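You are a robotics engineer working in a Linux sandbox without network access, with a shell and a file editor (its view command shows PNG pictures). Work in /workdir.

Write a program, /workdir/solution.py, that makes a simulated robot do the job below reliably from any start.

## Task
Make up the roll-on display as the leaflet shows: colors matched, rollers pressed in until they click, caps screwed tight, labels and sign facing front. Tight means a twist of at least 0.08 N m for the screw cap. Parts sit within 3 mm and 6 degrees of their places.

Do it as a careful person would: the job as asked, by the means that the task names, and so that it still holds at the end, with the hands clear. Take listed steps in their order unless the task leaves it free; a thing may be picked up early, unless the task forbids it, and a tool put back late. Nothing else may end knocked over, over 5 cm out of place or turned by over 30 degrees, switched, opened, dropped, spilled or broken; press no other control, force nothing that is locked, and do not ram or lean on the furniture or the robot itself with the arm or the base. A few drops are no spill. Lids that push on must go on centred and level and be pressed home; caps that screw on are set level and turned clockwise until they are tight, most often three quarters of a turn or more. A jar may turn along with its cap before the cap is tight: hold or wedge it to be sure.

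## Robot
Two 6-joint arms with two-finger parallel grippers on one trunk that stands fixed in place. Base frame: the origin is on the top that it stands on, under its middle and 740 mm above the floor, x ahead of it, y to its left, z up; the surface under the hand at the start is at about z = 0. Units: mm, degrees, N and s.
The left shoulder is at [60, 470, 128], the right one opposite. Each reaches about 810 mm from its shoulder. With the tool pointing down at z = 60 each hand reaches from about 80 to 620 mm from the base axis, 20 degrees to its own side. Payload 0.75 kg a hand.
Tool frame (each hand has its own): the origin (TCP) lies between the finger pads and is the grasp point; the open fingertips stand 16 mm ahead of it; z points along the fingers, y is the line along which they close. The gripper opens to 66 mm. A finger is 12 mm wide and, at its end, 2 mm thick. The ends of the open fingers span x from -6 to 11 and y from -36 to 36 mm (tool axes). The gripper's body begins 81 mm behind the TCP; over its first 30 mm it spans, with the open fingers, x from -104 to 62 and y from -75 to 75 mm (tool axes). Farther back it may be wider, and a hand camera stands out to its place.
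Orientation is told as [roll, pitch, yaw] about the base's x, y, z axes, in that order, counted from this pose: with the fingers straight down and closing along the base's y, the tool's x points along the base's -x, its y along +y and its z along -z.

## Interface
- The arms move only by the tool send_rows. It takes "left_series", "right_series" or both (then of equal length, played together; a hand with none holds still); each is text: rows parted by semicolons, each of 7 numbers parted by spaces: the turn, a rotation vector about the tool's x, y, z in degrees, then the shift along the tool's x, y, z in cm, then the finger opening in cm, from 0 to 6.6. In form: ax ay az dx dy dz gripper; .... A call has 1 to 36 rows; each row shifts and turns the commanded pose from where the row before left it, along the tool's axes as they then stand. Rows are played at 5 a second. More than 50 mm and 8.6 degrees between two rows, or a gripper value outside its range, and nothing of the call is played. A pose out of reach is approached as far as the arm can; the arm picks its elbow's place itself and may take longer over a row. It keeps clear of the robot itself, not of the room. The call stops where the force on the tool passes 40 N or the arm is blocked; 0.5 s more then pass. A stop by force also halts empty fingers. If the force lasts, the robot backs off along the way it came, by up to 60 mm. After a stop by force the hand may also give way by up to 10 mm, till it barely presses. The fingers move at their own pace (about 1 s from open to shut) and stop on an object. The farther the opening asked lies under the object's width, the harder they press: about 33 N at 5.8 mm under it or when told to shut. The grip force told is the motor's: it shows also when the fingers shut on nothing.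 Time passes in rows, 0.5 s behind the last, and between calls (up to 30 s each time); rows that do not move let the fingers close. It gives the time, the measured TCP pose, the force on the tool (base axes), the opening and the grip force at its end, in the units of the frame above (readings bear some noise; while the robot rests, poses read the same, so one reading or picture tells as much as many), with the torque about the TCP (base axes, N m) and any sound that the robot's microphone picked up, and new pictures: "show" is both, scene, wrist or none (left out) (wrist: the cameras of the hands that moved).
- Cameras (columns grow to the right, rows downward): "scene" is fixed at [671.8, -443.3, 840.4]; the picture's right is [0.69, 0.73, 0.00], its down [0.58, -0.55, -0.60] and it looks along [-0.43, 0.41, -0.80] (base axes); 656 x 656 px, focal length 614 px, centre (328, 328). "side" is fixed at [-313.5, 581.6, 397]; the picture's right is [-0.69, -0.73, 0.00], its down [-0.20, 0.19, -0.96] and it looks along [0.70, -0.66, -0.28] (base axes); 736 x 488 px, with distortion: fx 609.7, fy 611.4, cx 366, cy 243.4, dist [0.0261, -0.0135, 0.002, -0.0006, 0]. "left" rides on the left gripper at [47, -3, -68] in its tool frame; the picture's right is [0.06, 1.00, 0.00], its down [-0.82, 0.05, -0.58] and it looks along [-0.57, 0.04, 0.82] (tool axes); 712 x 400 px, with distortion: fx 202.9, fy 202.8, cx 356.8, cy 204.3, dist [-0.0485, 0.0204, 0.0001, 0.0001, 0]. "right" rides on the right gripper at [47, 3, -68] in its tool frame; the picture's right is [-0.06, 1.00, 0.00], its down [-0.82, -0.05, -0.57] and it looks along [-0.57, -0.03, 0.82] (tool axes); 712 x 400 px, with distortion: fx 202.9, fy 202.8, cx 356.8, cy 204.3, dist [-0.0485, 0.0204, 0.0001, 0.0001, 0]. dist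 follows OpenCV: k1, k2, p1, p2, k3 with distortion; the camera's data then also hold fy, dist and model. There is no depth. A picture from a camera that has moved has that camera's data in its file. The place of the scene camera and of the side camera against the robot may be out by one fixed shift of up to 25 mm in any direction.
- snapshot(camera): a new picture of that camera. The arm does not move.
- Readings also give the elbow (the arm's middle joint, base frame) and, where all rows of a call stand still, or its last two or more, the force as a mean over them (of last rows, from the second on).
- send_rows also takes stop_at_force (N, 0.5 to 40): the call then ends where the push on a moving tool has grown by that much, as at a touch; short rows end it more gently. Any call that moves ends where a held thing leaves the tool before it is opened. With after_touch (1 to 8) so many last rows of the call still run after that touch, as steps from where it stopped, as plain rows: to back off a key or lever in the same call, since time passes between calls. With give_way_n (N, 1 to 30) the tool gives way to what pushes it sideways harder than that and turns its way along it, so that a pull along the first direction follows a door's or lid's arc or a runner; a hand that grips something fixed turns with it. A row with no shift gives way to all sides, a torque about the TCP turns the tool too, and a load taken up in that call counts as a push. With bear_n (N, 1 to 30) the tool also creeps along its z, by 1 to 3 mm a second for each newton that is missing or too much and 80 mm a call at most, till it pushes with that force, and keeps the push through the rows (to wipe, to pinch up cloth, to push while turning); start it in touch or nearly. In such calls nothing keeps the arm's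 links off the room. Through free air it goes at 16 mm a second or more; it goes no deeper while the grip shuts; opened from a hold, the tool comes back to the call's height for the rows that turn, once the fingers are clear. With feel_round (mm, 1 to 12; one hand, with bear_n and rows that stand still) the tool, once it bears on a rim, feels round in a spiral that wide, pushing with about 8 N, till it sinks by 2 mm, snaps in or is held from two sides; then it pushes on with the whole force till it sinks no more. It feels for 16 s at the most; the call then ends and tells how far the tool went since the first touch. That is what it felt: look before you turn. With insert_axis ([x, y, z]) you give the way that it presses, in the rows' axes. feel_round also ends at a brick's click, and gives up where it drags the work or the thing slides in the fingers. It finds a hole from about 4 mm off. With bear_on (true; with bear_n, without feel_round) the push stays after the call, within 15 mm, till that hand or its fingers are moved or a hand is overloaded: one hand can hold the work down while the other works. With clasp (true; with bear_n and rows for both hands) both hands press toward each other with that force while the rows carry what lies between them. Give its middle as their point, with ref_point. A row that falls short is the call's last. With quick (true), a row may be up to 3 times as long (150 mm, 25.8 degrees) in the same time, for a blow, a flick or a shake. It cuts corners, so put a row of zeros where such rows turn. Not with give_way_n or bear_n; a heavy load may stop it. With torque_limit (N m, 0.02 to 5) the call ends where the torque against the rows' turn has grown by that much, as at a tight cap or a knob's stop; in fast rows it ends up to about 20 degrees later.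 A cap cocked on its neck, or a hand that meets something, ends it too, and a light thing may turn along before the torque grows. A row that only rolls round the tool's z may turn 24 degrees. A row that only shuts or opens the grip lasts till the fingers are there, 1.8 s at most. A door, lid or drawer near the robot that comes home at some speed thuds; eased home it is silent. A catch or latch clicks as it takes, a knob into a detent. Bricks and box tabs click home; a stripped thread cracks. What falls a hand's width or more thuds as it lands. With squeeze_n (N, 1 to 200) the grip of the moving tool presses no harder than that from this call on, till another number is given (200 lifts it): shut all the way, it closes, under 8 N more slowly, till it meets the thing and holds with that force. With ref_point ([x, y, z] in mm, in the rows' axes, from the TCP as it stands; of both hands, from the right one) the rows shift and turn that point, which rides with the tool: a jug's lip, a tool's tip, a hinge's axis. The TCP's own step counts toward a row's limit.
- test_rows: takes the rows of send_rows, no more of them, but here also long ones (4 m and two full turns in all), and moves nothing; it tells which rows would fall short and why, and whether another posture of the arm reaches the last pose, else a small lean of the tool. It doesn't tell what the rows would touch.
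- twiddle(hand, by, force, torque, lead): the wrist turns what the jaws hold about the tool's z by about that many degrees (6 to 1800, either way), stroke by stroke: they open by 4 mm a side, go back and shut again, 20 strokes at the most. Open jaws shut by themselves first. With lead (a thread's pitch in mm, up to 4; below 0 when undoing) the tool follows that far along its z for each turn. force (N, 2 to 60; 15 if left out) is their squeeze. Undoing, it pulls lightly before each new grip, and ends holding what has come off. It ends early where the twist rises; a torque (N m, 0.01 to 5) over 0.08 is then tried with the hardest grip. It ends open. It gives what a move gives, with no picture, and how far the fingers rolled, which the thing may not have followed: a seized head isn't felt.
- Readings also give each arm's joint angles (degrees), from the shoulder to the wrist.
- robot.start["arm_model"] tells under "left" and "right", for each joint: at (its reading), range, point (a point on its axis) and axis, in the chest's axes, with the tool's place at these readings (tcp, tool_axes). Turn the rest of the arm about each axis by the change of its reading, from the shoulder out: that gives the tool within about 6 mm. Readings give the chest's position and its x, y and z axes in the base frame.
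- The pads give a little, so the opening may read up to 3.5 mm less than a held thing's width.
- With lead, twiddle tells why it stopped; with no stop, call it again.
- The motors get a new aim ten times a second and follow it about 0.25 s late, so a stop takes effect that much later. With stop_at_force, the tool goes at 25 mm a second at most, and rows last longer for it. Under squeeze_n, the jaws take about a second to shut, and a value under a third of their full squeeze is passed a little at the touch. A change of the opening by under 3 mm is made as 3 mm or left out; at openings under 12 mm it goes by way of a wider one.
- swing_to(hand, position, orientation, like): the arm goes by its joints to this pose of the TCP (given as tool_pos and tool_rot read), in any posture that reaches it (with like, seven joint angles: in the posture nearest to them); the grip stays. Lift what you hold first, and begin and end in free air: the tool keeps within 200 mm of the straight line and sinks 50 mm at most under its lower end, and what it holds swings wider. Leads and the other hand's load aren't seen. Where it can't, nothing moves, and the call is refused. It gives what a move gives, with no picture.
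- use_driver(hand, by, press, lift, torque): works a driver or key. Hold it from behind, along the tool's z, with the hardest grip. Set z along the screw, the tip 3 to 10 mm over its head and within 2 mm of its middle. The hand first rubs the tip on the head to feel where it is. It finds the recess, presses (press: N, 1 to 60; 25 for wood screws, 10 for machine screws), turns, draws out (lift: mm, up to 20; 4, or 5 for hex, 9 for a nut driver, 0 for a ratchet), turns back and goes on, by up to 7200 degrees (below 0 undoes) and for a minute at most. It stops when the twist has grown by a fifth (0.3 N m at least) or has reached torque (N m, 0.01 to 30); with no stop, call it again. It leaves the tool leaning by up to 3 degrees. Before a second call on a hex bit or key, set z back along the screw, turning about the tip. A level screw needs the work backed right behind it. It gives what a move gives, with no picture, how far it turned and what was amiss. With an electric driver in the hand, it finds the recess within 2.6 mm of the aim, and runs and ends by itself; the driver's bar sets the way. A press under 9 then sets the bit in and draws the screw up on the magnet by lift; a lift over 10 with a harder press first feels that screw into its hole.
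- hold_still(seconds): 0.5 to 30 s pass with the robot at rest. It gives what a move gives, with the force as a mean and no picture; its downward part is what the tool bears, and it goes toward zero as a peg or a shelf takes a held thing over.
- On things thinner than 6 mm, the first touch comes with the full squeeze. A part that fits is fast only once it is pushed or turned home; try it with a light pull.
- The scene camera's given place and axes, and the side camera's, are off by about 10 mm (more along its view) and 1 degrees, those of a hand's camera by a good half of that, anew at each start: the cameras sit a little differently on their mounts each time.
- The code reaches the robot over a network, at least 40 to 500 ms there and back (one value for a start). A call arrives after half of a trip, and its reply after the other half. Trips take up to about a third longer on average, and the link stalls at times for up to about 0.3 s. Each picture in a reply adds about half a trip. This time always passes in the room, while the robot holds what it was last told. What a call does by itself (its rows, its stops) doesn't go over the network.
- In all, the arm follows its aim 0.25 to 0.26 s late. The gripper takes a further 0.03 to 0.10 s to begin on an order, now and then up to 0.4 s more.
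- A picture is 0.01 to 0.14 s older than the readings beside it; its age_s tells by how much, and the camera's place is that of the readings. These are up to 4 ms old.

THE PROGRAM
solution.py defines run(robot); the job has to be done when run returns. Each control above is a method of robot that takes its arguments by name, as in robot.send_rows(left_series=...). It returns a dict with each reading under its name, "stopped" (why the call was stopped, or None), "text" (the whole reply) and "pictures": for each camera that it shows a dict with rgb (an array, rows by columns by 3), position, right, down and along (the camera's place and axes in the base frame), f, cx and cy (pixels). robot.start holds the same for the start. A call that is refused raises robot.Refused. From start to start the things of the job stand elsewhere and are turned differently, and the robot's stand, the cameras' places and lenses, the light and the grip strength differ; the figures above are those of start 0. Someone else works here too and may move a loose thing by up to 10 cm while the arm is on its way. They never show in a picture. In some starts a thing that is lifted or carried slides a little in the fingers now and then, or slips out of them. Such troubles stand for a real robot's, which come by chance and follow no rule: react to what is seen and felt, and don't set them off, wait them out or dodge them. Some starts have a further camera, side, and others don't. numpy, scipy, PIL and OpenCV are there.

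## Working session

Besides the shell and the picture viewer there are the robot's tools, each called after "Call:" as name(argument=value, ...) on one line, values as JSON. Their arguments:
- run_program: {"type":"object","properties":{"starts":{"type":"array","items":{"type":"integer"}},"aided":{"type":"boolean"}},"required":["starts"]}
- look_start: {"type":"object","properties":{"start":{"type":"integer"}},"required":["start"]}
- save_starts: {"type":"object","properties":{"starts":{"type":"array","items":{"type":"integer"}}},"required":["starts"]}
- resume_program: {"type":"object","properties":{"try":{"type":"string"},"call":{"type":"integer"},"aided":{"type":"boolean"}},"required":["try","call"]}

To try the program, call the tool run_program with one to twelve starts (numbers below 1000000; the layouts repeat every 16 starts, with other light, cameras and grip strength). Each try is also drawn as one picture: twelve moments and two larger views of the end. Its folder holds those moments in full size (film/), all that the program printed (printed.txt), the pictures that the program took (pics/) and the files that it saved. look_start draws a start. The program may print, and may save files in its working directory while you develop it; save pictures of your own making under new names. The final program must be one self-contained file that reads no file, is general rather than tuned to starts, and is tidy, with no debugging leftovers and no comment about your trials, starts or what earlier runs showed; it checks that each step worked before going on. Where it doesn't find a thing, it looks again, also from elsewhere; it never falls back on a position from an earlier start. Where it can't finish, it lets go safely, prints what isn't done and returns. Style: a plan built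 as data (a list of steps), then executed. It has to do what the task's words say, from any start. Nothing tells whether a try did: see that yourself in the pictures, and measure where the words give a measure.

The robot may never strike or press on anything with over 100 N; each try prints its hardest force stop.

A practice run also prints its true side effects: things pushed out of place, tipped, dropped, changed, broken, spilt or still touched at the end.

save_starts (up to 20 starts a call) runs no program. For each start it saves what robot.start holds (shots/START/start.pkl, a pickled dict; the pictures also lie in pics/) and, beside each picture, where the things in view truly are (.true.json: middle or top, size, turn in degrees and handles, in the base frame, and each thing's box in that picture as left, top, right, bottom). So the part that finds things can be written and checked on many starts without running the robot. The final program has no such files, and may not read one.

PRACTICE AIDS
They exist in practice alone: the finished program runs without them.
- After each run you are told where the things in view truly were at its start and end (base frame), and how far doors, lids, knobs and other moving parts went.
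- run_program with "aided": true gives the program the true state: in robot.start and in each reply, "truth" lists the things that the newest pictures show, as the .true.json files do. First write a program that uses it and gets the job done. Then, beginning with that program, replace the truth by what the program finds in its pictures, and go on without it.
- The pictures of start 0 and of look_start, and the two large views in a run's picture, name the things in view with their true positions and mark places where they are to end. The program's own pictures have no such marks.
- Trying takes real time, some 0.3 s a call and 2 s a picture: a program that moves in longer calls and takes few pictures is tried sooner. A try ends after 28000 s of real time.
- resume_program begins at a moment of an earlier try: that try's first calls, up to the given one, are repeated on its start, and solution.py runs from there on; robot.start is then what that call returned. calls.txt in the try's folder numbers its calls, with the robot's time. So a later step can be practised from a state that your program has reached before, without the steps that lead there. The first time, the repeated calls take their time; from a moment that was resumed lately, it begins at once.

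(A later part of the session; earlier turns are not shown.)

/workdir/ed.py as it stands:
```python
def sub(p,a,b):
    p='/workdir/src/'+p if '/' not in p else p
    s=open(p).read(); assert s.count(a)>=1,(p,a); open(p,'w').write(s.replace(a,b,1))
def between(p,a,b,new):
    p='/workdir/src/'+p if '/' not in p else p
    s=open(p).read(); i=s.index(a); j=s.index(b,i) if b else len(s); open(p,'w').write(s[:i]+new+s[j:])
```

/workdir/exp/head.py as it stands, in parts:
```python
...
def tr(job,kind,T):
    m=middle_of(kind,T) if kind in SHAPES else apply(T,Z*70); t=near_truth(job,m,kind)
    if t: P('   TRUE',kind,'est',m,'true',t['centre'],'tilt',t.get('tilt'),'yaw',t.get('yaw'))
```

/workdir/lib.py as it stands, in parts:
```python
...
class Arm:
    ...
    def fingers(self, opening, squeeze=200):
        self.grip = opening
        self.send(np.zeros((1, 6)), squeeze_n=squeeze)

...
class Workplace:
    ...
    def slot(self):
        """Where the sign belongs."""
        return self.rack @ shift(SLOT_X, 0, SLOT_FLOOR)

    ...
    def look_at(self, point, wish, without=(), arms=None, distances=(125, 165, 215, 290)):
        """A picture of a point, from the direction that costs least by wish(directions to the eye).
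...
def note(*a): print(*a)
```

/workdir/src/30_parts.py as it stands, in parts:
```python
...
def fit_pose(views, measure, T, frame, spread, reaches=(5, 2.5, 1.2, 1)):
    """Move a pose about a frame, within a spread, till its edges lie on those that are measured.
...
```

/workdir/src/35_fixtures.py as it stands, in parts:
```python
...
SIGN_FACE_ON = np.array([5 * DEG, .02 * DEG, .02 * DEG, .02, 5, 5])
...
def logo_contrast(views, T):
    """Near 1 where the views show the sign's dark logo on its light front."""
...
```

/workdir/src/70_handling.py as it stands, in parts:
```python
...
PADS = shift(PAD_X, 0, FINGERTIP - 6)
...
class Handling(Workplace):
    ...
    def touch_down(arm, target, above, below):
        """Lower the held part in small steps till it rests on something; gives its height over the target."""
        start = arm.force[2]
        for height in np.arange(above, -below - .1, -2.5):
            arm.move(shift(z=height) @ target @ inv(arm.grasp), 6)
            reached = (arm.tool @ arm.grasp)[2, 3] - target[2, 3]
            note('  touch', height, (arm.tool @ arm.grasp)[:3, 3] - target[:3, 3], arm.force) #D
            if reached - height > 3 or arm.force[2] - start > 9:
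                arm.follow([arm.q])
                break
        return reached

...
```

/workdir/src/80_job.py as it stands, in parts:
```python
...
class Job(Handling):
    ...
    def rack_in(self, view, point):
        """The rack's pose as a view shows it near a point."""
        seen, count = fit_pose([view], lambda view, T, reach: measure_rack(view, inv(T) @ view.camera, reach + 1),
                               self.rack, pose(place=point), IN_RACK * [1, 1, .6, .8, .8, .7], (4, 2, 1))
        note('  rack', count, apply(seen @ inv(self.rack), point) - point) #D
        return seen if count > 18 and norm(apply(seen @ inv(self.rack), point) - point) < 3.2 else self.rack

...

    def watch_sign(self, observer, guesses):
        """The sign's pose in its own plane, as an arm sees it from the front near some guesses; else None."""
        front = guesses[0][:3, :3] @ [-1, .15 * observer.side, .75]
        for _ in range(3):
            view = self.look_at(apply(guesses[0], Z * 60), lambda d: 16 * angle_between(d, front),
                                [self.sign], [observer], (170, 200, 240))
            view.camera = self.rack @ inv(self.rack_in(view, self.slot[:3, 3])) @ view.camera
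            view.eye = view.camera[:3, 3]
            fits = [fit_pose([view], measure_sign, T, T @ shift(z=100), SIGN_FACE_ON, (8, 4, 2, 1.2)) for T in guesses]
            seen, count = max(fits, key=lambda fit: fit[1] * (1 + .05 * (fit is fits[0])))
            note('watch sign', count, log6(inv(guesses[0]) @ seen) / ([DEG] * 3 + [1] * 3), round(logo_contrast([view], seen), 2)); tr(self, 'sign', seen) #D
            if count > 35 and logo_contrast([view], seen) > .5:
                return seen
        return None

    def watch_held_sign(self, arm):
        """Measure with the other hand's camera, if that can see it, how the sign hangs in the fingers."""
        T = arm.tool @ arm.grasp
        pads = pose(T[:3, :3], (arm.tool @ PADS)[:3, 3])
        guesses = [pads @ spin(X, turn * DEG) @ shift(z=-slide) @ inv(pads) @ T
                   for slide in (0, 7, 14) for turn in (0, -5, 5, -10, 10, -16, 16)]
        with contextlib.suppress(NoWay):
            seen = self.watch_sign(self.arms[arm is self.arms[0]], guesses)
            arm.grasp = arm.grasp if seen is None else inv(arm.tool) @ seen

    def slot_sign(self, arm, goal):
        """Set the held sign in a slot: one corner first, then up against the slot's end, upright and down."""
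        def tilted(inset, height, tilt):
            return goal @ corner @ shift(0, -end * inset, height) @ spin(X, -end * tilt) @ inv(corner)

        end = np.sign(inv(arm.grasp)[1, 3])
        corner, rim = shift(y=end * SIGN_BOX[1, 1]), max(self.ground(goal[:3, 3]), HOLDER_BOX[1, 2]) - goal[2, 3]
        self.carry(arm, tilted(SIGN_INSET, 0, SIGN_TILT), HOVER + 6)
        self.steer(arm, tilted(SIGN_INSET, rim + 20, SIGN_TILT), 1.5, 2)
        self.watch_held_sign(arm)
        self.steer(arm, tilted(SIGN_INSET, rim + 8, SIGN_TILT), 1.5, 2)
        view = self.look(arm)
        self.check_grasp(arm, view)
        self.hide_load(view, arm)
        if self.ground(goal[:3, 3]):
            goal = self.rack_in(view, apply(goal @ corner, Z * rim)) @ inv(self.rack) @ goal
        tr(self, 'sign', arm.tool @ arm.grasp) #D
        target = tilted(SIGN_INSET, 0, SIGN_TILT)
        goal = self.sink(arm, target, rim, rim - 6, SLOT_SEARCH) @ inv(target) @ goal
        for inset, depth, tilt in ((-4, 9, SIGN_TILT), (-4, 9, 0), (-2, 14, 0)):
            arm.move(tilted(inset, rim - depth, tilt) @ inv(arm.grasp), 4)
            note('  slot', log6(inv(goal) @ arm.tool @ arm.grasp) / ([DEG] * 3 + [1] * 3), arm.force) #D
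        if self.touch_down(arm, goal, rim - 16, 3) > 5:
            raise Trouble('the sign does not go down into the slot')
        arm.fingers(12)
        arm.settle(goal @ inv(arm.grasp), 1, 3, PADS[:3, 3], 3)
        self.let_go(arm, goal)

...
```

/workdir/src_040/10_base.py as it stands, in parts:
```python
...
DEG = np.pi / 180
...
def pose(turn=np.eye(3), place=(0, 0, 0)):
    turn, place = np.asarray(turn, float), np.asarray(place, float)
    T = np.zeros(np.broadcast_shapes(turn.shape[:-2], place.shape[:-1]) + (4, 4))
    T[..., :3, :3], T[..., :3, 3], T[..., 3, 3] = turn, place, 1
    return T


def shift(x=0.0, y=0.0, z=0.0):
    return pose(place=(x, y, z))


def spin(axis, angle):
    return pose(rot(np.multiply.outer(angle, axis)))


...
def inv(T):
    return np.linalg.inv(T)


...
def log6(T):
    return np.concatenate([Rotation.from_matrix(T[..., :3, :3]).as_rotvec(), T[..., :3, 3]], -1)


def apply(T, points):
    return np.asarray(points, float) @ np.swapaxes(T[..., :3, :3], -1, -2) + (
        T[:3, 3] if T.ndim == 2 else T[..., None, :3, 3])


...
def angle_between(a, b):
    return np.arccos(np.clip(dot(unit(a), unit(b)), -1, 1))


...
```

```bash
cd /workdir && sed -n 255,340p src/70_handling.py
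```

```text
        """A part's pose fitted near T, or None where the view doesn't show it there."""
        if part.kind == 'sign':
            T, count = fit_pose([view], measure_sign, T, T, SIGN_EDGE_ON, (4, 2, 1.2))
            note('  refit sign', count) #D
            return T if count >= 12 else None
        kind = 'head' if part.kind == 'plug' and self.on_bottle(part) else part.kind
        view = clearer(view, kind, part.color, T)
        T, count = fit_part([view], kind, part.color, T, spread, frame)
        score = agreement([view], kind, part.color, T)
        note('  refit', part.name, count, round(score, 2)) #D
        return T if score > (.35 if count >= 12 else .7) else None

    # ------------------------------------------------------------------------ picking

    def widest_opening(self, arm, part, T, width):
        """The opening that leaves the fingers the most room between a part and its neighbors."""
        tools, things = pose(place=np.outer((0, HOVER / 3, HOVER), Z)) @ T, self.obstacles(arm, [part])[1:]
        extras = np.array([20, 16, 12, 9, 6.5, 5, 4])
        gaps = [clearance(carried(tools, hand_balls(width + extra)), things).min() for extra in extras]
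        return width + extras[np.minimum(gaps, extras / 2).argmax()]

    def check_heading(self, part, view, T):
        """See from close by that a lying part points the way that its grip was planned for."""
        kind, color, planned = part.kind, part.color, part.pose
        if agreement([view], kind, color, T) < .72:
            score, other = self.search_near([view], part)
            T = other if score > agreement([view], kind, color, T) + .1 else T
        evidence = self.weigh_ends(part, [(view, T)])
        note('  hover end', round(evidence, 1)) #D
        if evidence < -1.3 or angle_between(T[:3, 2], planned[:3, 2]) > 14 * DEG:
            part.pose, part.views = T, [view]
            raise Trouble(f'the {part.name} lies otherwise than it seemed to')

    def close_in(self, arm, part, source, grip, width, hover=HOVER):
        """Bring the open fingers round a part, looking at it on the way down; gives its pose."""
        self.make_room(arm)
        opening = width and self.widest_opening(arm, part, source @ grip, width)
        arm.fingers(min(opening, arm.grip))
        self.travel(arm, self.reach(arm, arm.leaned(shift(z=hover) @ source @ grip, 12), arm.ik(source @ grip)))
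        if opening > arm.grip:
            arm.fingers(opening)
        for height in (hover, 20):
            arm.settle(arm.leaned(shift(z=height) @ source @ grip, 12), 1.5, 2.5)
            view = self.look(arm)
            seen = self.refit(view, part, source, CLOSE_UP)
            if seen is None or norm(seen[:3, 3] - source[:3, 3]) > 12:
                part.missed = True
                raise Trouble(f'the {part.name} has left its place')
            if any(other.missed and norm(other.middle - part.middle) < 260 for other in self.lying_about()):
                raise Trouble('something nearby has been moved')
            if height == hover and part.kind != 'sign' and is_lying(seen):
                self.check_heading(part, view, seen)
            note('  hover', log6(seen @ inv(source))[:3] / DEG, seen[:3, 3] - source[:3, 3]) #D
            part.pose = source = seen
        goal = arm.leaned(source @ grip, 6)
        arm.settle(arm.leaned(shift(z=14) @ goal, 6), 1.0, 2.5, PADS[:3, 3])
        in_air = arm.force[2]
        arm.move(goal, 10)
        arm.settle(goal, 1.2, 1.2, PADS[:3, 3], 3)
        if arm.force[2] - in_air > 9:  # the fingertips press on something, and would drag on it as they shut
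            note('  RELIEF', arm.force) #D
            arm.follow([arm.q])
        note('  at', log6(inv(goal) @ arm.tool)[:3] / DEG, (arm.tool @ PADS - goal @ PADS)[:3, 3], arm.tool[2, 3]) #D
        return source

    def pick(self, part, leg):
        """Take a part as planned and lift it."""
        arm, width = leg.arm, GRIPS[part.kind].widths[leg.number]
        part.failed_at.append(leg.source @ leg.grip)
        source = self.close_in(arm, part, leg.source, leg.grip, width)
        arm.fingers(0)
        note('  shut', arm.opening, arm.reply[arm.name + '_finger_force']) #D
        off = log6(inv(arm.tool @ PADS) @ source @ leg.grip @ PADS) * [0, 1, 0, 1, 0, 1]
        arm.held, arm.source, arm.width = part, source, width
        arm.grasp = PADS @ exp6(off) @ inv(PADS) @ inv(leg.grip)
        part.seated, part.views = False, []
        if abs(arm.opening - width + 1) > 3.5:
            self.let_go(arm, source)
            raise Trouble(f'the grip on the {part.name} is not right')
        part.failed_at.pop()
        arm.move(arm.leaned(shift(z=self.lift_for(part, source)) @ source @ leg.grip, 12), 12)
        self.check_grasp(arm, self.look(arm))

    def check_grasp(self, arm, view):
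        """Measure how the part lies in the fingers now; it may have slid or turned."""
        part, T, pads = arm.held, arm.tool @ arm.grasp, arm.tool @ PADS
```

```bash
cd /workdir && cat src/60_scene.py
```

```text
# ---------------------------------------------------------------------------- the workplace

BOXES = {'bottle': (((-15, -15, 0), (15, 15, 64), 2), ((-10, -10, 64), (10, 10, 76), 10)),
         'plug': (((-9.4, -9.4, 0), (9.4, 9.4, 27), 9.4),),
         'cap': (((-13.5, -13.5, 0), (13.5, 13.5, 34), 13.5),),
         'sign': ((*SIGN_BOX, 0),)}
TABLE, POST = ((-500, -900, -100), (900, 900, 0)), ((-70, -55, 0), (55, 55, 900), 50)
WALL, SILL = ((-500, -900, 0), (900, -610, 900)), ((-500, -900, 280), (900, -585, 900))
ARM_BOXES = ((1, (-50, -55, 0), (70, 55, 340)), (2, (-50, -50, -50), (50, 50, 320)),
             (6, (-110, -80, -240), (70, 80, -60)), (6, (-30, -60, -60), (35, 60, 20)))
SLIDE = 14.0  # room left under a carried part, which may slide in the fingers

# Where to look from, for the left hand; the right one mirrors them. The surveys give x, y, tilt (degrees)
# and finger opening; the rack's views give the place against the rack, then yaw, tilt and roll (degrees).
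SURVEY = ((410, 380, 12, 25), (280, 380, 0, 45), (140, 210, -10, 66), (150, 40, -10, 66),
          (280, 130, 0, 66), (410, 130, 12, 66))
SECOND_SURVEY = ((340, 470, 10, 66), (470, 260, 15, 66), (330, 230, 0, 66), (160, 300, -20, 66),
                 (70, 170, -20, 66), (250, 20, 0, 66), (400, 20, 20, 66))
RACK_VIEWS = ((0, 90, 150, 0, 0, 0), (-10, 80, 160, -70, 0, 0), (-70, 40, 170, 0, 30, 0),
              (-40, 90, 170, -60, 30, 0), (-120, 40, 140, -45, 50, 0), (-20, 150, 180, -20, 0, -25),
              (-20, 100, 170, 0, 0, 20), (-30, 130, 170, 170, -15, 0))


class Part:
    """A part of the display, and what is known about it."""

    def __init__(self, kind, color=None):
        self.kind, self.color = kind, color
        self.name = kind if color is None else f'{COLORS[color]} {kind}'
        self.pose, self.views, self.failed_at = None, [], []
        self.missed, self.seated = True, False

    @property
    def middle(self):
        return apply(self.pose, Z * BOXES[self.kind][-1][1][2] / 2)

    def blocks(self, T=None):
        return [block(self.pose if T is None else T, *box) for box in BOXES[self.kind]]

    def balls(self):
        if self.kind == 'sign':
            return np.array([(0, y, z, 6.0) for y in np.linspace(-51, 51, 8) for z in np.linspace(4, 136, 9)])
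        radius = SHAPES[self.kind].radius + 3 * (self.kind == 'bottle')
        heights = np.linspace(radius * .8, SHAPES[self.kind].height - radius * .8, 4)
        return np.array([(0, 0, z, radius) for z in heights])


class Workplace:
    """The arms and everything on the table: finds things, and moves the arms clear of them."""

    def __init__(self, robot):
        self.robot, self.arms = robot, [Arm(robot, name) for name in ('left', 'right')]
        self.rack = self.leaflet = self.holder = self.strip = None
        self.parts = {(kind, color): Part(kind, color) for kind in SHAPES for color in range(6)}
        self.sign, self.calibrated = Part('sign'), False
        self.last_eyes = collections.deque([np.zeros(3)], 8)

    def everything(self):
        return [*self.parts.values(), self.sign]

    def lying_about(self):
        held = [arm.held for arm in self.arms]
        return [part for part in self.everything() if part.pose is not None and part not in held]

    @property
    def slot(self):
        """Where the sign belongs."""
        return self.rack @ shift(SLOT_X, 0, SLOT_FLOOR)

    def seat(self, part):
        """Where a plug or a cap belongs on its bottle."""
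        return self.parts['bottle', part.color].pose @ shift(z=SEATS[part.kind])

    def on_bottle(self, part):
        return (part.pose is not None and part.kind in SEATS and self.parts['bottle', part.color].seated
                and norm(part.pose[:3, 3] - self.seat(part)[:3, 3]) < 7 and part.pose[2, 2] > np.cos(8 * DEG))

    def ground(self, points):
        """The height of what a part would rest on at some points."""
        x, y = np.moveaxis(apply(inv(self.rack), points)[..., :2], -1, 0)
        pocket = (np.abs(x) < POCKET_HALF) & (np.abs(y[..., None] - POCKET_Y).min(-1) < POCKET_HALF)
        strip = self.strip is not None and (np.abs(apply(inv(self.strip), points)) < STRIP_BOX[1] - 2)[..., :2].all(-1)
        return np.select([pocket, (x > RACK_FRONT) & (x < RACK_BACK) & (np.abs(y) < RACK_HALF), strip],
                         [POCKET_FLOOR, RACK_TOP, STRIP_TOP], 0.0)

    def fixtures(self):
        """What stands fixed, the table first; wide zones are kept out of for what isn't found yet."""
        things = [block(pose(), *box) for box in (TABLE, WALL, SILL, POST)]
        margin = 0 if self.calibrated else 30
        if not self.calibrated:
            things.append(block(pose(), (40, -560, 0), (620, 560, 90 if self.holder is not None else 160)))
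        if self.leaflet is None:
            leaflet, half = standing(410 if self.rack is None else self.rack[0, 3] + 100, -60), 330
        else:
            leaflet, half = self.leaflet, LEAFLET_HALF + 12 + margin
        things.append(block(leaflet @ spin(Y, LEAFLET_LEAN),
                            (-5 - margin, -half, -20), (120, half, LEAFLET_LENGTH + 5)))
        if self.strip is not None:
            things.append(block(self.strip, *STRIP_BOX))
        if self.holder is not None:
            things.append(block(self.holder, *HOLDER_BOX))
            if not self.calibrated:
                things.append(block(self.holder, (-35, -85, 0), (35, 85, 160)))
        if self.calibrated:
            ends = np.r_[RACK_HALF, np.c_[POCKET_Y + POCKET_HALF, POCKET_Y - POCKET_HALF].ravel(), -RACK_HALF]
            boxes = [((-20, low, 0), (20, high, RACK_TOP)) for high, low in ends.reshape(-1, 2)] + [
                ((RACK_FRONT, -RACK_HALF, 0), (-POCKET_HALF, RACK_HALF, RACK_TOP)),
                ((POCKET_HALF, -RACK_HALF, 0), (RACK_BACK, RACK_HALF, RACK_TOP)),
                ((-14, -RACK_HALF - 22, 0), (14, RACK_HALF + 22, POCKET_FLOOR - 2))]
            things += [block(self.rack, *box) for box in boxes]
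        return things

    def obstacles(self, arm=None, without=()):
        """Fixtures and parts, and with an arm given also the other arm."""
        things = self.fixtures() + [b for part in self.lying_about() if part not in without for b in part.blocks()]
        for other in self.arms:
            if arm not in (None, other):
                frames = other.frames(other.q)
                things += [block(frames[link], low, high) for link, low, high in ARM_BOXES]
                if other.held:
                    things += other.held.blocks(frames[6] @ other.grasp)
        return things

    def risks(self):
        """Where a loose thing would be in the way if someone had moved it unseen."""
        loose = [part for part in self.lying_about() if not part.seated]
        return [block(standing(*part.middle[:2]), (-125, -125, -200), (125, 125, 2 * part.middle[2] + 4), 125)
                for part in loose]

    # ------------------------------------------------------------------------ moving in free air

    @staticmethod
    def carrying_route(arm, start, goal, part, grasp, opening, things, thorough=True):
        load = carried(grasp, part.balls())
        load = np.vstack([load, carried(pose(place=-SLIDE * arm.fk(start)[2, :3]), load)])
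        upright = part.kind in ('bottle', 'sign') and all((arm.fk(end) @ grasp)[2, 2] > .95 for end in (start, goal))
        return find_route(arm, start, goal, opening, things, (), load, grasp[:3, 2] if upright else None, thorough)

    def travel(self, arm, q, tries=2):
        """Bring an arm, with what it holds, to joint angles by a clear way; anew from where it falls short."""
        things = self.obstacles(arm)
        try:
            if arm.held:
                arm.follow(self.carrying_route(arm, arm.q, q, arm.held, arm.grasp, arm.opening, things), 22)
            else:
                arm.follow(find_route(arm, arm.q, q, max(arm.grip, arm.opening), things, self.risks()), 35)
        except FellShort:
            if tries == 1:
                raise
            self.travel(arm, q, tries - 1)

    def try_to_go(self, arm, T):
        """Go to a pose, or to one a little higher or nearer; tells whether that was possible."""
        inward = unit((arm.shoulder - T[:3, 3]) * [1, 1, 0])
        poses = pose(place=[inward * d + Z * h for h in (0, 30, 60) for d in (0, 20, 45, 80)]) @ T
        for q in arm.ik(poses):
            if not np.isnan(q).any() and arm_clearance(arm, q, OPEN, self.obstacles(arm)) > 5:
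                try:
                    self.travel(arm, q)
                    return True
                except NoWay:
                    continue
        return False

    def park(self, arm):
        if norm(arm.tool[:3, 3] - arm.parked[:3, 3]) > 20:
            self.travel(arm, arm.ik(arm.parked))

    def make_room(self, arm):
        """Park the other arm, unless it holds something."""
        for other in self.arms:
            if other is not arm and not other.held:
                self.park(other)

    # ------------------------------------------------------------------------ looking

    def prepare(self, view):
        """Keep the rack's color patches from being taken for parts."""
        for color, y in enumerate(POCKET_Y):
            view.hide(apply(self.rack, [(PATCH_X + a, y + b, RACK_TOP) for a in (-9, 9) for b in (-24, 24)]), color)
        return view

    def in_sight(self, eyes, point, things):
        rays = point + np.linspace(.02, .75, 50)[:, None] * (eyes[..., None, :] - point)
        return clearance(np.concatenate([rays, np.ones_like(rays[..., :1])], -1), things) > 0

    def look(self, arm):
        """Take a picture, and note which loose parts it misses at their places."""
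        view = self.prepare(arm.look())
        for part in self.lying_about():
            if part.kind in SHAPES and not (part.seated or part.missed) and norm(part.middle - view.eye) < 300:
                score, pixels = overlap(view, part.kind, part.color, part.pose)
                around = part.middle + np.array([X, -X, Y, -Y, Z]) * 8
                if pixels > 80 and score < .03 and (view.classes_of(around) != HIDDEN).all():
                    things = self.obstacles(arm, [part]) + (arm.held.blocks(arm.tool @ arm.grasp) if arm.held else [])
                    part.missed = all(self.in_sight(view.eye, point, things) for point in around)
                    note('missed?', part.name, part.missed) #D
        return view

    def look_at(self, point, wish, without=(), arms=None, distances=(125, 165, 215, 290)):
        """A picture of a point, from the direction that costs least by wish(directions to the eye).

        Places that were looked from just before are avoided.
        """
        azimuth, slant, distance = (grid.ravel() for grid in np.meshgrid(
            np.arange(0, 360, 20) * DEG, np.array([8, 25, 42, 58, 72]) * DEG, np.array(distances, float)))
        turns = spin(Z, azimuth) @ spin(Y, 12 * DEG - slant) @ pose(FINGERS_DOWN)
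        towards = apply(spin(Z, azimuth) @ spin(Y, -slant), [Z])[:, 0]
        eyes, options = point + towards * distance[:, None], []
        free = self.in_sight(eyes, point, self.obstacles(without=without))
        repeats = (norm(eyes[:, None] - np.array(self.last_eyes)) < 40).sum(1)
        for arm in arms or self.arms:
            tools = pose(place=eyes) @ turns @ pose(place=-arm.mount[:3, 3])
            q = arm.ik(tools)
            good = free & ~np.isnan(q).any(1)
            gaps = arm_clearance(arm, q[good], OPEN, self.obstacles(arm if arms else None))
            costs = (wish(towards[good]) + (distance[good] / 150) ** 1.5 + 2.5 * repeats[good]
                     + .4 * posture_cost(q[good]) + .12 * norm(q[good] - arm.q)
                     + np.maximum(125 - tools[good, 2, 3], 0) / 30
                     + np.where(gaps < 15, np.inf, 12 / np.maximum(gaps, 1)))
            options += [(cost, arm, joints) for cost, joints in zip(costs, q[good]) if np.isfinite(cost)]
        for _, arm, q in sorted(options, key=lambda option: option[0])[:8]:
            self.make_room(arm)
            self.last_eyes.append((arm.fk(q) @ arm.mount)[:3, 3])
            try:
                arm.grip = OPEN if arm_clearance(arm, arm.q, OPEN, self.obstacles(arm)) > 3 else arm.grip
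                self.travel(arm, q)
                return self.look(arm)
            except NoWay:
                continue
        raise NoWay('there is no place to look from')

    def survey(self, arm, stations, look):
        """Pictures from high over the table, at those of the stations that can be reached."""
        self.make_room(arm)
        views = []
        for x, y, tilt, opening in stations:
            if self.try_to_go(arm, tool_pose((x, y * arm.side, 235), 0, tilt * DEG)):
                arm.grip = opening if not self.calibrated else OPEN
                arm.fingers(arm.grip)
                views.append(look(arm))
        return views

    # ------------------------------------------------------------------------ finding

    def find_fixtures(self, views):
        for view in views:
            view.update()
            self.prepare(view)
        self.leaflet, self.strip = find_leaflet(views, self.rack), find_strip(views)
        self.find_sign(views)

    def find_sign(self, views):
        def free(points):
            off_rack = (np.abs(apply(inv(self.rack), points)[..., :2] - (10, 0)) > (55, 185)).any(-1)
            return off_rack & (points[..., 0] > 200) & (points[..., 0] < 600)

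        self.holder = find_holder(views, free)
        if self.holder is not None:
            self.sign.pose, self.sign.missed = self.holder @ shift(z=SIGN_FOOT), False

    def set_up(self):
        """Calibrate both arms at the rack, and find the fixtures and the parts."""
        def sight(new):
            views.extend(new)
            for view in new:
                view.update()
                rough = spot_rack(view)
                exact = rough and camera_from_rack(view, rough[1], (8, 4, 2.5, 2))
                if exact:
                    sightings.append((view, *exact))
                    self.rack = rough[0] if self.rack is None else self.rack

        views, sightings, finger_views = [], [], []
        for stations in (SURVEY, SECOND_SURVEY):
            for arm in self.arms:
                new = self.survey(arm, stations, Arm.look)
                finger_views += new if stations is SURVEY else []
                fit_mount(arm, [view for view in finger_views if view.arm is arm])
                sight(new)
            if sightings:
                self.rack = calibrate(self.arms, self.rack, sightings, finger_views)
                self.find_fixtures(views)
                if all(thing is not None for thing in (self.holder, self.leaflet, self.strip)):
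                    break
        if not sightings:
            raise Trouble('the rack is not to be seen')
        for arm in self.arms[::-1]:
            self.make_room(arm)
            for x, y, z, *angles in RACK_VIEWS:
                yaw, tilt, roll = np.multiply(angles, (arm.side, 1, arm.side)) * DEG
                place = (self.rack[0, 3] + x, y * arm.side + min(self.rack[1, 3], 0) * (arm.side < 0) / 2, z)
                if self.try_to_go(arm, tool_pose(place, yaw, tilt, roll)):
                    sight([arm.look()])
        if min(sum(view.arm is arm for view, *_ in sightings) for arm in self.arms) < 4:
            raise Trouble('the rack was seen too seldom to calibrate the arms')
        self.rack = calibrate(self.arms, self.rack, sightings, finger_views)
        self.find_fixtures(views)
        self.calibrated = True
        note('cal', [sum(view.arm is arm for view, *_ in sightings) for arm in self.arms], self.rack[:2, 3], [a.offsets / DEG for a in self.arms]) #D
        self.find_parts(views, list(self.parts.values()))
        self.find_missed()

    def may_lie(self, part, place):
        """Whether a place is on the table and not taken by a known thing of the part's color."""
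        known = [other.middle for other in self.lying_about()
                 if other is not part and other.color == part.color and not other.missed]
        at_leaflet = self.leaflet is not None and (apply(inv(self.leaflet), place)[0] > 0
                                                   and abs(apply(inv(self.leaflet), place)[1]) < LEAFLET_HALF)
        return (-60 < place[0] < 680 and abs(place[1]) < 610 and not at_leaflet
                and all(norm((place - other)[:2]) > 19 for other in known))

    def search_seat(self, views, part):
        """Scores and poses of a plug or cap if it sat loosely on its bottle, level or askew."""
        if part.kind not in SEATS or not self.parts['bottle', part.color].seated:
            return []
        kind, color, found = 'head' if part.kind == 'plug' else part.kind, part.color, []
        pivot = self.parts['bottle', color].pose @ shift(z=NECK.height)
        near = best_views(views, kind, color, self.seat(part) @ shift(z=2), 3)
        for axis in [0 * X, *Turned.ring(6)] if near else []:
            askew = norm(axis)
            T = pivot @ spin(axis, 18 * DEG) @ inv(pivot) @ self.seat(part) @ shift(z=2.5 + 3 * askew)
            T, count = fit_part(near, kind, color, T, IN_RACK * ([60, 60, 1, .7, .7, 2] if askew else 1), pivot)
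            if count > 15:
                found.append((agreement(views, kind, color, T) - .05 * askew, T))
        return sorted(found, key=lambda f: -f[0])

    def find_parts(self, views, wanted, least=.45):
        """Look for parts in views; those of one color can't share a place."""
        def apart(choice):
            places = [middle_of(part.kind, T)[:2] for part, (_, T) in zip(group, choice) if T is not None]
            return all(norm(a - b) > 19 for a, b in itertools.combinations(places, 2))

        for known, view in itertools.product(self.lying_about(), views):
            if known.kind in SHAPES and not known.seated and known not in wanted:
                view.hide(corners(known.blocks()[:1], 1.5), known.color)
        for color in range(6):
            group = [part for part in wanted if part.color == color]
            options = [search_part(views, part.kind, color, self.ground, lambda place: self.may_lie(part, place))
                       + self.search_seat(views, part) + [(least, None)] for part in group]
            best = max(filter(apart, itertools.product(*options)), key=lambda choice: sum(c[0] for c in choice))
            for part, (score, T) in zip(group, best):
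                if T is not None:
                    part.pose, part.missed, part.views = T, False, best_views(views, part.kind, color, T, 6)
                note('find', part.name, round(score, 2), None if T is None else (part.middle, is_lying(T))) #D

    def find_missed(self):
        """Look for the parts whose places are unknown: near the last place, then everywhere."""
        def missed():
            return [part for part in self.parts.values() if part.missed]

        views = []
        for part in missed():
            if part.pose is not None and part.missed:
                place = np.r_[part.middle[:2], 110 if abs(apply(inv(self.rack), part.middle)[0]) < 45 else 35]
                for direction in (X, -X):
                    with contextlib.suppress(NoWay):
                        views.append(self.look_at(place, lambda d: 3 * angle_between(d, Z + .3 * direction), [part],
                                                  distances=(295 - place[2], 345 - place[2])))
                if views:
                    self.find_parts(views, missed(), .55)
        for stations, arm in itertools.product((SECOND_SURVEY, SURVEY), self.arms):
            if missed():
                views += self.survey(arm, stations, self.look)
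                self.find_parts(views, missed(), .5)
        for y in (-130, 0, 130) * bool(missed()):
            with contextlib.suppress(NoWay):
                views.append(self.look_at(apply(self.rack, (25, y, RACK_TOP)),
                                          lambda d: 6 * angle_between(d, Z + X / 4),
                                          self.everything(), distances=(190, 230)))
        if missed():
            self.find_parts(views, missed(), .5)
        for part in missed():
            part.pose, part.missed = None, False


def posture_cost(q):
    """Grows toward the joints' limits and toward a straight wrist or elbow."""
    room = np.minimum(q - JOINT_LOW, JOINT_HIGH - q) / DEG
    return ((np.maximum(1 - room / 12, 0) ** 2).sum(-1) + 3 * np.maximum(1 - np.abs(q[..., 4]) / (25 * DEG), 0) ** 2
            + 3 * np.maximum(1 - (q[..., 2] - JOINT_LOW[2]) / (22 * DEG), 0) ** 2
            + .15 * np.abs(q[..., 3]) + .04 * q[..., 5] ** 2)
```

```bash
cd /workdir && cat exp/head.py; echo ------; cat exp/rest.py; echo ------; cat dv.py ed.py s.sh build.py; ls; ls exp
```

```text
import sys, pickle, time, copy, traceback, os
np.set_printoptions(precision=1,suppress=True,linewidth=200)
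OUT=open('out.txt','w'); LOG=open('log.txt','w'); T0=time.time()
def P(*a): print(*a,file=OUT,flush=True)
note=P
_print=print
def print(*a,**k):
    if k or not str(a[0]).startswith('Could not'): _print(*a,**k)
class Count:
    def __init__(s,robot,n=0): s.r=robot; s.start=robot.start; s.Refused=robot.Refused; s.n=n
    def __getattr__(s,name):
        def call(**k):
            s.n+=1; r=getattr(s.r,name)(**k)
            extra={x:r[x] for x in r if x not in s.start and x not in ('stopped','text','pictures','truth') and 'mean force' not in x and 'joints allow' not in x and 'stops so far' not in x and r[x]}
            s.last=r
            if 'click' in r['text'] or 'thud' in r['text']: P('   TEXT',[l for l in r['text'].splitlines() if 'click' in l or 'thud' in l])
            if extra or r['stopped']: P('   !',s.n,name,extra,r['stopped'])
            h=k.get('hand') or ('left' if 'left_series' in k else 'right')
            print(s.n,name,h,r['time'],'rows',k.get(h+'_series','').count(';')+1,r[h+'_tool_pos'],r[h+'_tool_rot'],'F',r[h+'_force'],'o',r[h+'_opening'],r[h+'_finger_force'],file=LOG,flush=True)
            return r
        return call
def vdict(v): return dict(arm=v.arm.name,q=v.q,opening=v.opening,rgb=cv2.imencode('.png',v.rgb,[cv2.IMWRITE_PNG_COMPRESSION,1])[1],f=v.focal[0],fy=v.focal[1],cx=v.centre[0]+.5,cy=v.centre[1]+.5,dist=v.distortion,tag=getattr(v,'tag',None),held=getattr(v,'held',None))
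VIEWS=[]; _look=Arm.look
def look2(a):
    v=_look(a); v.tag=a.robot.n; v.held=a.held and (a.held.kind,a.held.color,a.grasp); pickle.dump(vdict(v),open(f'v{len(VIEWS)}.pkl','wb')); VIEWS.append(0); P('   pic',len(VIEWS)-1,'call',a.robot.n); return v
Arm.look=look2
def dump(job):
    pickle.dump(dict(rack=job.rack,arms={a.name:(a.mount,a.offsets) for a in job.arms},views=None,extra={k:p.pose for k,p in job.parts.items()}),open('data.pkl','wb'))
def save_state(job,tag):
    d=dict(n=job.robot.n,job={k:v for k,v in job.__dict__.items() if k not in('robot','arms','parts','sign')},
      arms=[{k:v for k,v in a.__dict__.items() if k not in('robot','reply','held')}|dict(held=a.held and a.held.name) for a in job.arms],
      parts=[{k:v for k,v in p.__dict__.items() if k!='views'} for p in job.everything()])
    pickle.dump(d,open(f'state_{job.robot.n}.pkl','wb')); P('=====',tag,'call',job.robot.n,'wall',round(time.time()-T0))
def load_state(robot,fn):
    d=pickle.load(open(fn,'rb')); job=Job(Count(robot,d['n'])); job.__dict__.update(d['job'])
    for p,x in zip(job.everything(),d['parts']): p.__dict__.update(x)
    for a,x in zip(job.arms,d['arms']):
        a.__dict__.update(x); a.held=next((p for p in job.everything() if p.name==x['held']),None); a.read(robot.start)
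    return job
def near_truth(job,p,kind):
    t=job.robot.last.get('truth') or []
    t=t['things'] if isinstance(t,dict) else t
    t=[x for x in t if kind in x['name']]
    return min(t,key=lambda x:norm(np.subtract(x['centre'],p))) if t else None
def tr(job,kind,T):
    m=middle_of(kind,T) if kind in SHAPES else apply(T,Z*70); t=near_truth(job,m,kind)
    if t: P('   TRUE',kind,'est',m,'true',t['centre'],'tilt',t.get('tilt'),'yaw',t.get('yaw'))
------
def run(robot):
    job=load_state(robot,'/workdir/runs/038_start39/state_1080.pkl'); job.robot.n=1108
    job.arms[1].aim=None; job.arms[1].grip=46.9
    job.recover()
    for step in make_plan()[-2:]:
        for _ in range(8):
            if attempt(job,step): break
    job.finish(); dump(job); P('END')
------
import json,glob,pickle,os
from lib import *
from montage import montage
import geo
np.set_printoptions(precision=2,suppress=True,linewidth=200)
class _R: start=geo.load(0)
def mkarms(): return {n:Arm(_R,n) for n in('left','right')}
def pics(run,cal=None):
    A=mkarms(); out=[]
    for f in sorted(glob.glob(f'/workdir/runs/{run}/pics/*.json'),key=lambda f:int(os.path.basename(f).split('_')[0])):
        n=f.split('_')[-1][:-5]
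        if n not in A: continue
        c=json.load(open(f)); c['rgb']=cv2.imread(f[:-5]+'.png')[...,::-1]; a=A[n]
        u,_,v=np.linalg.svd(np.stack([c['right'],c['down'],c['along']],1))
        a.q=joint_angles(a.shoulder,pose(u@v,c['position'])@inv(a.nominal_mount))
        if cal: p=np.array(cal[n],float); a.mount=a.nominal_mount@exp6(np.r_[p[:3]*DEG,p[3:6]]); a.offsets=p[6:]*DEG
        v=View(a,c); v.tag=os.path.basename(f)[:-5]; out.append(v)
    return A,out
class Lazy:
    def __init__(s,A,raw,folder): s.A,s.raw,s.folder=A,raw,folder
    def get(s,i):
        if s.raw: return s.raw[i]
        c=pickle.load(open(f'{s.folder}/v{i}.pkl','rb')); c['rgb']=cv2.imdecode(c['rgb'],1); return c
    def __getitem__(s,i):
        if isinstance(i,slice): return [s[k] for k in range(i.start or 0,i.stop)]
        c=s.get(i); a=s.A[c['arm']]; a.q=c['q']; a.opening=c['opening']; v=View(a,c); v.tag=c['tag']; v.held=c.get('held'); return v
def data(fn):
    if '/' not in fn: fn=f'/workdir/runs/{fn}/data.pkl'
    d=pickle.load(open(fn,'rb')); A=mkarms()
    for n,(m,o) in d['arms'].items(): A[n].mount,A[n].offsets=m,o
    return A,d['rack'],Lazy(A,d['views'],os.path.dirname(fn)),d['extra']
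def ortho(v,z,x0,x1,y0,y1,k,F=np.eye(4),grid=50):
    xs=np.arange(x1,x0,-1/k); ys=np.arange(y1,y0,-1/k)
    P=apply(F,np.stack([*np.meshgrid(xs,ys,indexing='ij'),np.full((len(xs),len(ys)),z)],-1))
    im=np.ascontiguousarray(cv2.remap(v.rgb,v.project(P).astype(np.float32),None,cv2.INTER_CUBIC)[...,::-1])
    if grid:
        for x in np.arange(np.ceil(x0/grid)*grid,x1,grid):
            r=int(round((x1-x)*k)); im[min(r,len(im)-1),::4]=(255,255,0); cv2.putText(im,f'{x:g}',(0,r),0,.35,(0,255,255))
        for y in np.arange(np.ceil(y0/grid)*grid,y1,grid):
            c=int(round((y1-y)*k)); im[::4,min(c,im.shape[1]-1)]=(255,255,0); cv2.putText(im,f'{y:g}',(c,10),0,.35,(0,255,255))
    return im
def save(ims,cols,scale=1,fn='m1'): cv2.imwrite(f'/workdir/v/{fn}.png',montage(ims,cols,scale))
CAL0=dict(left=[-.36,0,.14,.36,-.98,-.07,-.19,-.01,.3,1.09,-.73,.92],right=[-.2,-.13,-.1,1.92,-1.16,3.45,-.15,-.1,.2,.9,-1.17,1.75])
DATA=['011_start9']+[f'012_start{s}' for s in (1,3,4,5,12,13,14)]
def truth(s):
    T={}
    for f in glob.glob(f'/workdir/shots/{s%16}/pics/*.true.json')+glob.glob(f'/workdir/shots/{s%16+16}/pics/*.true.json'):
        for t in json.load(open(f))['things']: T[(t['name'],round(t['centre'][0]/8),round(t['centre'][1]/8))]=t
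    out=[]
    for t in T.values():
        if not any(o['name']==t['name'] and norm(np.subtract(o['centre'],t['centre']))<10 for o in out): out.append(t)
    return out
def draw(v,kind,T,im,col=(0,255,0),k=1):
    pts=SHAPES[kind].outline(apply(inv(T),v.eye))[0] if kind in SHAPES else box_outline(SIGN_BOX,apply(inv(T),v.eye))[0]
    for p in v.project(apply(T,pts)): cv2.circle(im,tuple(np.int32((p+.5)*k-.5)),0 if k<2 else 1,col,-1)
def show(run,idx,cols=2,k=1,crop=None,parts=()):
    A,rack,V,extra=data(f'runs/{run}/data.pkl'); ims=[]
    for i in idx:
        v=V[i]; im=np.ascontiguousarray(cv2.resize(np.ascontiguousarray(v.rgb[...,::-1]),None,fx=k,fy=k,interpolation=cv2.INTER_CUBIC)); h=v.held
        if h: draw(v,h[0],v.tool@h[2],im,k=k)
        for p in parts: draw(v,p[0],extra[p],im,(255,255,0),k)
        if crop: im=im[int(crop[2]*k):int(crop[3]*k),int(crop[0]*k):int(crop[1]*k)].copy()
        im=np.array(im,np.uint8,order='C'); cv2.putText(im,f'{i} c{v.tag} o{v.opening}',(3,14),0,.5,(0,255,255)); ims.append(im)
    save(ims,cols); return A,rack,V,extra
def state(run,n=None):
    fs=sorted(glob.glob(f'/workdir/runs/{run}/state_*.pkl'),key=lambda f:int(f.split('_')[-1][:-4]))
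    d=pickle.load(open(fs[n] if n is not None and n<len(fs) else fs[-1] if n is None else f'/workdir/runs/{run}/state_{n}.pkl','rb')); job=Job(_R); job.__dict__.update(d['job'])
    for p,x in zip(job.everything(),d['parts']): p.__dict__.update(x)
    for a,x in zip(job.arms,d['arms']): a.__dict__.update(x); a.held=None
    return job
def sub(p,a,b):
    p='/workdir/src/'+p if '/' not in p else p
    s=open(p).read(); assert s.count(a)>=1,(p,a); open(p,'w').write(s.replace(a,b,1))
def between(p,a,b,new):
    p='/workdir/src/'+p if '/' not in p else p
    s=open(p).read(); i=s.index(a); j=s.index(b,i) if b else len(s); open(p,'w').write(s[:i]+new+s[j:])
#!/bin/bash
# s.sh 032 : summary of a batch
for d in /workdir/runs/$1_start*; do echo "== ${d##*/} $(grep '^=====' $d/out.txt | tail -1 | sed 's/.*call/call/')"; grep '^TROUBLE\|^clear\|^nudge\|^END\|MISSED\|SLID\|thud\|   !.*force\|left the tool\|Error\|missed?.*True' $d/out.txt | sed 's/np.float64//g; s/array//g; s/np\.//g; s/  */ /g; s/SLID.*/SLID/' | cut -c1-${2:-130} | awk '{c[$0]++; if(c[$0]==1) o[n++]=$0} END{for(i=0;i<n;i++) print c[o[i]], o[i]}'; done
import sys,glob
src=''.join(open(f).read() for f in sorted(glob.glob('/workdir/src/*.py')))
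open('/workdir/lib.py','w').write(src+'\n\ndef note(*a): print(*a)\n')
if len(sys.argv)==1: src=''.join(l for l in src.splitlines(True) if not l.rstrip().endswith('#D'))
for f in sys.argv[1:]: src+='\n\n'+open(f).read()
open('/workdir/solution.py','w').write(src.rstrip()+'\n')
__pycache__
a.txt
b.txt
boxcal.py
build.py
c1.py
c2.py
c3.pkl
c3.py
c4.py
c5.out
c5.py
cal0.pkl
cal1.pkl
dev.py
dv.py
ed.py
ends.pkl
exp
geo.py
k1.py
k2.py
k3.py
k4.py
k5.pkl
k5.py
k6.py
k7.py
kin0.py
lib.py
lib_old.py
log.txt
montage.py
o.sh
off.py
out.txt
p1.py
pics
probeS.pkl
rackba.pkl
rackba.py
rect.py
runs
s.sh
sh.py
shots
solution.py
src
src_033
src_037
src_040
start0
t1.py
t10.py
t11.py
t12.py
t13.py
t14.py
t15.py
t16.py
t2.py
t3.py
t4.py
t5.py
t6.py
t7.py
t8.py
t9.py
v
vis0.py
e1.py
e2.py
e3.py
e4.py
e5.py
g.py
head.py
probe.py
r2.py
res.py
rest.py
sg.py
```

```bash
cd /workdir && cp -r src src_041b && cat > p1.py <<'EOF'
from ed import *
sub('70_handling.py', """            if reached - height > 3 or arm.force[2] - start > 9:
""", """            if arm.force[2] - start > (4 if reached - height > 3 else 9) or reached - height > 5.5:
""")
between('80_job.py', "    def watch_sign(self", "    def slot_sign(self", '''    def watch_sign(self, observer, guesses):
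        """The sign's pose in its own plane, as an arm sees it from the front near some guesses; else None."""
        front = guesses[0][:3, :3] @ [-1, .15 * observer.side, .75]
        for _ in range(3):
            view = self.look_at(apply(guesses[0], Z * 60), lambda d: 16 * angle_between(d, front),
                                [self.sign], [observer], (170, 200, 240))
            view.camera = self.rack @ inv(self.rack_in(view, self.slot[:3, 3])) @ view.camera
            view.eye = view.camera[:3, 3]
            likely = guesses[:1] + sorted(guesses[1:], key=lambda T: -logo_contrast([view], T))[:24]
            fits = [fit_pose([view], measure_sign, T, T @ shift(z=100), SIGN_FACE_ON, (8, 4, 2, 1.2)) for T in likely]
            seen, count = max(fits, key=lambda fit: fit[1] * (1 + .05 * (fit is fits[0])))
            note('watch sign', count, log6(inv(guesses[0]) @ seen) / ([DEG] * 3 + [1] * 3), round(logo_contrast([view], seen), 2)); tr(self, 'sign', seen) #D
            if count > 35 and logo_contrast([view], seen) > .5:
                return seen
        return None

    def watch_held_sign(self, arm):
        """Measure with the other hand's camera, if that can see it, how the sign hangs in the fingers."""
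        T = arm.tool @ arm.grasp
        pads = pose(T[:3, :3], (arm.tool @ PADS)[:3, 3])
        guesses = [T] + [pads @ spin(X, turn * DEG) @ shift(0, y, -z) @ inv(pads) @ T
                         for turn in range(-48, 49, 4) for y in range(-20, 21, 4) for z in range(0, 25, 4)]
        with contextlib.suppress(NoWay):
            seen = self.watch_sign(self.arms[arm is self.arms[0]], guesses)
            arm.grasp = arm.grasp if seen is None else inv(arm.tool) @ seen

''')
EOF
python3 p1.py && grep -n "def logo_contrast" -A16 src/35_fixtures.py src/30_parts.py src/20_view.py | head -40; grep -n "SIGN_\|HOLDER_BOX\|SLOT_" src/10_base.py src/35_fixtures.py | head -30; grep -n "1379\|^=====" runs/041_start59/out.txt | tail -3; awk '/call 1379/{f=1} f' runs/041_start59/out.txt | head -50
```

```text
src/35_fixtures.py:76:def logo_contrast(views, T):
src/35_fixtures.py-77-    """Near 1 where the views show the sign's dark logo on its light front."""
src/35_fixtures.py-78-    ring = Turned.ring(20)[:, [2, 0, 1]]
src/35_fixtures.py-79-    facing = [view for view in views if unit(apply(inv(T), view.eye) - SIGN_LOGO)[0] < -.3]
src/35_fixtures.py-80-    scores = [0.0]
src/35_fixtures.py-81-    for view in facing:
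src/35_fixtures.py-82-        inner, outer = (view.classes_of(apply(T, SIGN_LOGO + r * ring)) for r in (10, 15))
src/35_fixtures.py-83-        scores.append((inner == DARK).mean() + (outer == OTHER).mean() - 1)
src/35_fixtures.py-84-    return max(scores)
src/35_fixtures.py-85-
src/35_fixtures.py-86-
src/35_fixtures.py-87-def sign_lean(view, T):
src/35_fixtures.py-88-    """How far a sign leans in its slot, from a view of its light top edge over the dark rack."""
src/35_fixtures.py-89-    leans = np.arange(-5, 5.1, .25) * DEG
src/35_fixtures.py-90-    strips = level_grid(np.array([-5.5, -1.5, 1.5, 5.5]), np.linspace(-45, 45, 19), SIGN_BOX[1, 2]).reshape(-1, 3)
src/35_fixtures.py-91-    light = view.colors_at(view.project(apply(T @ spin(Y, leans), strips))).reshape(len(leans), 4, -1).mean(2)
src/35_fixtures.py-92-    return leans[(light @ [-1, 1, 1, -1]).argmax()]
src/35_fixtures.py:5:SIGN_BOX = np.array([(-3, -55, 0), (3, 55, 140.0)])
src/35_fixtures.py:6:HOLDER_BOX = np.array([(-24, -60, 0), (24, 60, 24.0)])
src/35_fixtures.py:7:SIGN_LOGO, LOGO_RADIUS, SIGN_FOOT = np.array([-3, 0, 123.0]), 12.5, 6.0
src/35_fixtures.py:8:SIGN_AT_REST = np.array([.5 * DEG, 2 * DEG, 4 * DEG, 6, 6, 1.5])
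src/35_fixtures.py:9:SIGN_EDGE_ON = np.array([.02 * DEG, 1 * DEG, 1 * DEG, 1.5, .02, .02])
src/35_fixtures.py:10:SIGN_FACE_ON = np.array([5 * DEG, .02 * DEG, .02 * DEG, .02, 5, 5])
src/35_fixtures.py:11:SIGN_IN_HAND = np.array([.3 * DEG, .01 * DEG, .3 * DEG, .01, .3, .01])
src/35_fixtures.py:61:    near_half = HOLDER_BOX.copy()
src/35_fixtures.py:68:    outline, ring = box_outline(SIGN_BOX, eye), Turned.ring(40)[:, [2, 0, 1]]
src/35_fixtures.py:69:    if unit(eye - SIGN_LOGO)[0] > -.3:
src/35_fixtures.py:71:    outline[0][outline[0][:, 2] > SIGN_BOX[1, 2] - .1, 0] = SIGN_BOX[0, 0]  # the lit top edge may blend with the ground
src/35_fixtures.py:73:                  measure_steps(view, T, (SIGN_LOGO + LOGO_RADIUS * ring, np.cross(X, ring), ring), reach))
src/35_fixtures.py:79:    facing = [view for view in views if unit(apply(inv(T), view.eye) - SIGN_LOGO)[0] < -.3]
src/35_fixtures.py:82:        inner, outer = (view.classes_of(apply(T, SIGN_LOGO + r * ring)) for r in (10, 15))
src/35_fixtures.py:90:    strips = level_grid(np.array([-5.5, -1.5, 1.5, 5.5]), np.linspace(-45, 45, 19), SIGN_BOX[1, 2]).reshape(-1, 3)
src/35_fixtures.py:98:    fits = [fit_pose(views, measure_sign, start, start, SIGN_AT_REST, (8, 4, 2, 1.2)) for start in starts[:3]]
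src/35_fixtures.py:109:    grid = level_grid(xs, ys, HOLDER_BOX[1, 2])
1015:===== screw on the mint cap call 1318 wall 1476
1065:   pic 259 call 1379
1069:===== screw on the juniper cap call 1379 wall 1550
   pic 259 call 1379
  refit juniper bottle 32 0.89
  refit juniper cap 41 0.91
gap juniper cap [ 1.  -1.2 -0.  -0.1 -0.3  0.4] bottle [ 0.1 -0.6 -2.1  3.2  0.3 -1.8] elev 32
===== screw on the juniper cap call 1379 wall 1550
   pic 260 call 1381
   pic 261 call 1383
sign [-0.2  0.2  0.6 -0.2 -0.   0.1]
plan sign right direct 0.55 grip 1 tilts [0, 0] [443.7 -87.9   8. ]
   pic 262 call 1386
  refit sign 57
  hover [-0.  -0.2 -1.2] [ 0.2 -0.  -0. ]
   pic 263 call 1388
  refit sign 95
  hover [0.  0.1 0.2] [-0.3  0.   0. ]
  at [ 0.   0.1 -0.1] [-0.  -0.2 -0.1] 136.59218957619646
  shut 5.1 28.2
   pic 264 call 1393
  in hand [ 0.3 -0.  -0. ] [-0.   0.1  0. ] 5.1
   pic 265 call 1395
  in hand [ 0.4 -0.   0.9] [ 0.  -0.2  0. ] 5.5
   pic 266 call 1405
  rack 22 [-1.  -0.3 -0.1]
watch sign 25 [17.8 -0.   0.   0.  35.6 16.1] 0.0
   pic 267 call 1407
  rack 16 [-1.2  1.8 -0.3]
watch sign 31 [ 8.   0.   0.  -0.  17.3 -8.4] 0.0
   pic 268 call 1409
  rack 0 [-0.  0.  0.]
watch sign 26 [10.  -0.   0.   0.  21.   4.1] 0.0
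   pic 269 call 1413
  in hand [ 0.4  0.  -0.2] [-0.   0.4  0. ] 5.7
  rack 10 [-0.1 -0.1 -0.1]
  sink 22.0 [ 5.1  1.5 33. ] [ 5.3  1.5 11.3]
  MISSED the hole sign
   pic 270 call 1418
  in hand [0.5 0.  0.2] [0. 0. 0.] 5.7
  sink 22.0 [ 2.6  1.6 32.7] [ 3.2 -0.5 18.3]
  MISSED the hole sign
   pic 271 call 1423
  in hand [ 0.4 -0.   0.5] [ 0.  -0.8 -0. ] 6.2
  sink 22.0 [ 5.5  1.7 33.2] [ 3.7 -0.2 18.8]
  MISSED the hole sign
   pic 272 call 1428
  in hand [-0.2 -0.   0.3] [ 0.  -0.6 -0. ] 6.2
  sink 22.0 [-0.1  1.4 32.1] [ 2.5 -1.1 18.1]
  MISSED the hole sign
   pic 273 call 1436
  in hand [-0.  -0.   0.3] [ 0.  -0.4 -0. ] 6.4
  sink 22.0 [ 6.3 -0.2 32.5] [-0.2 -4.4 18.7]
```

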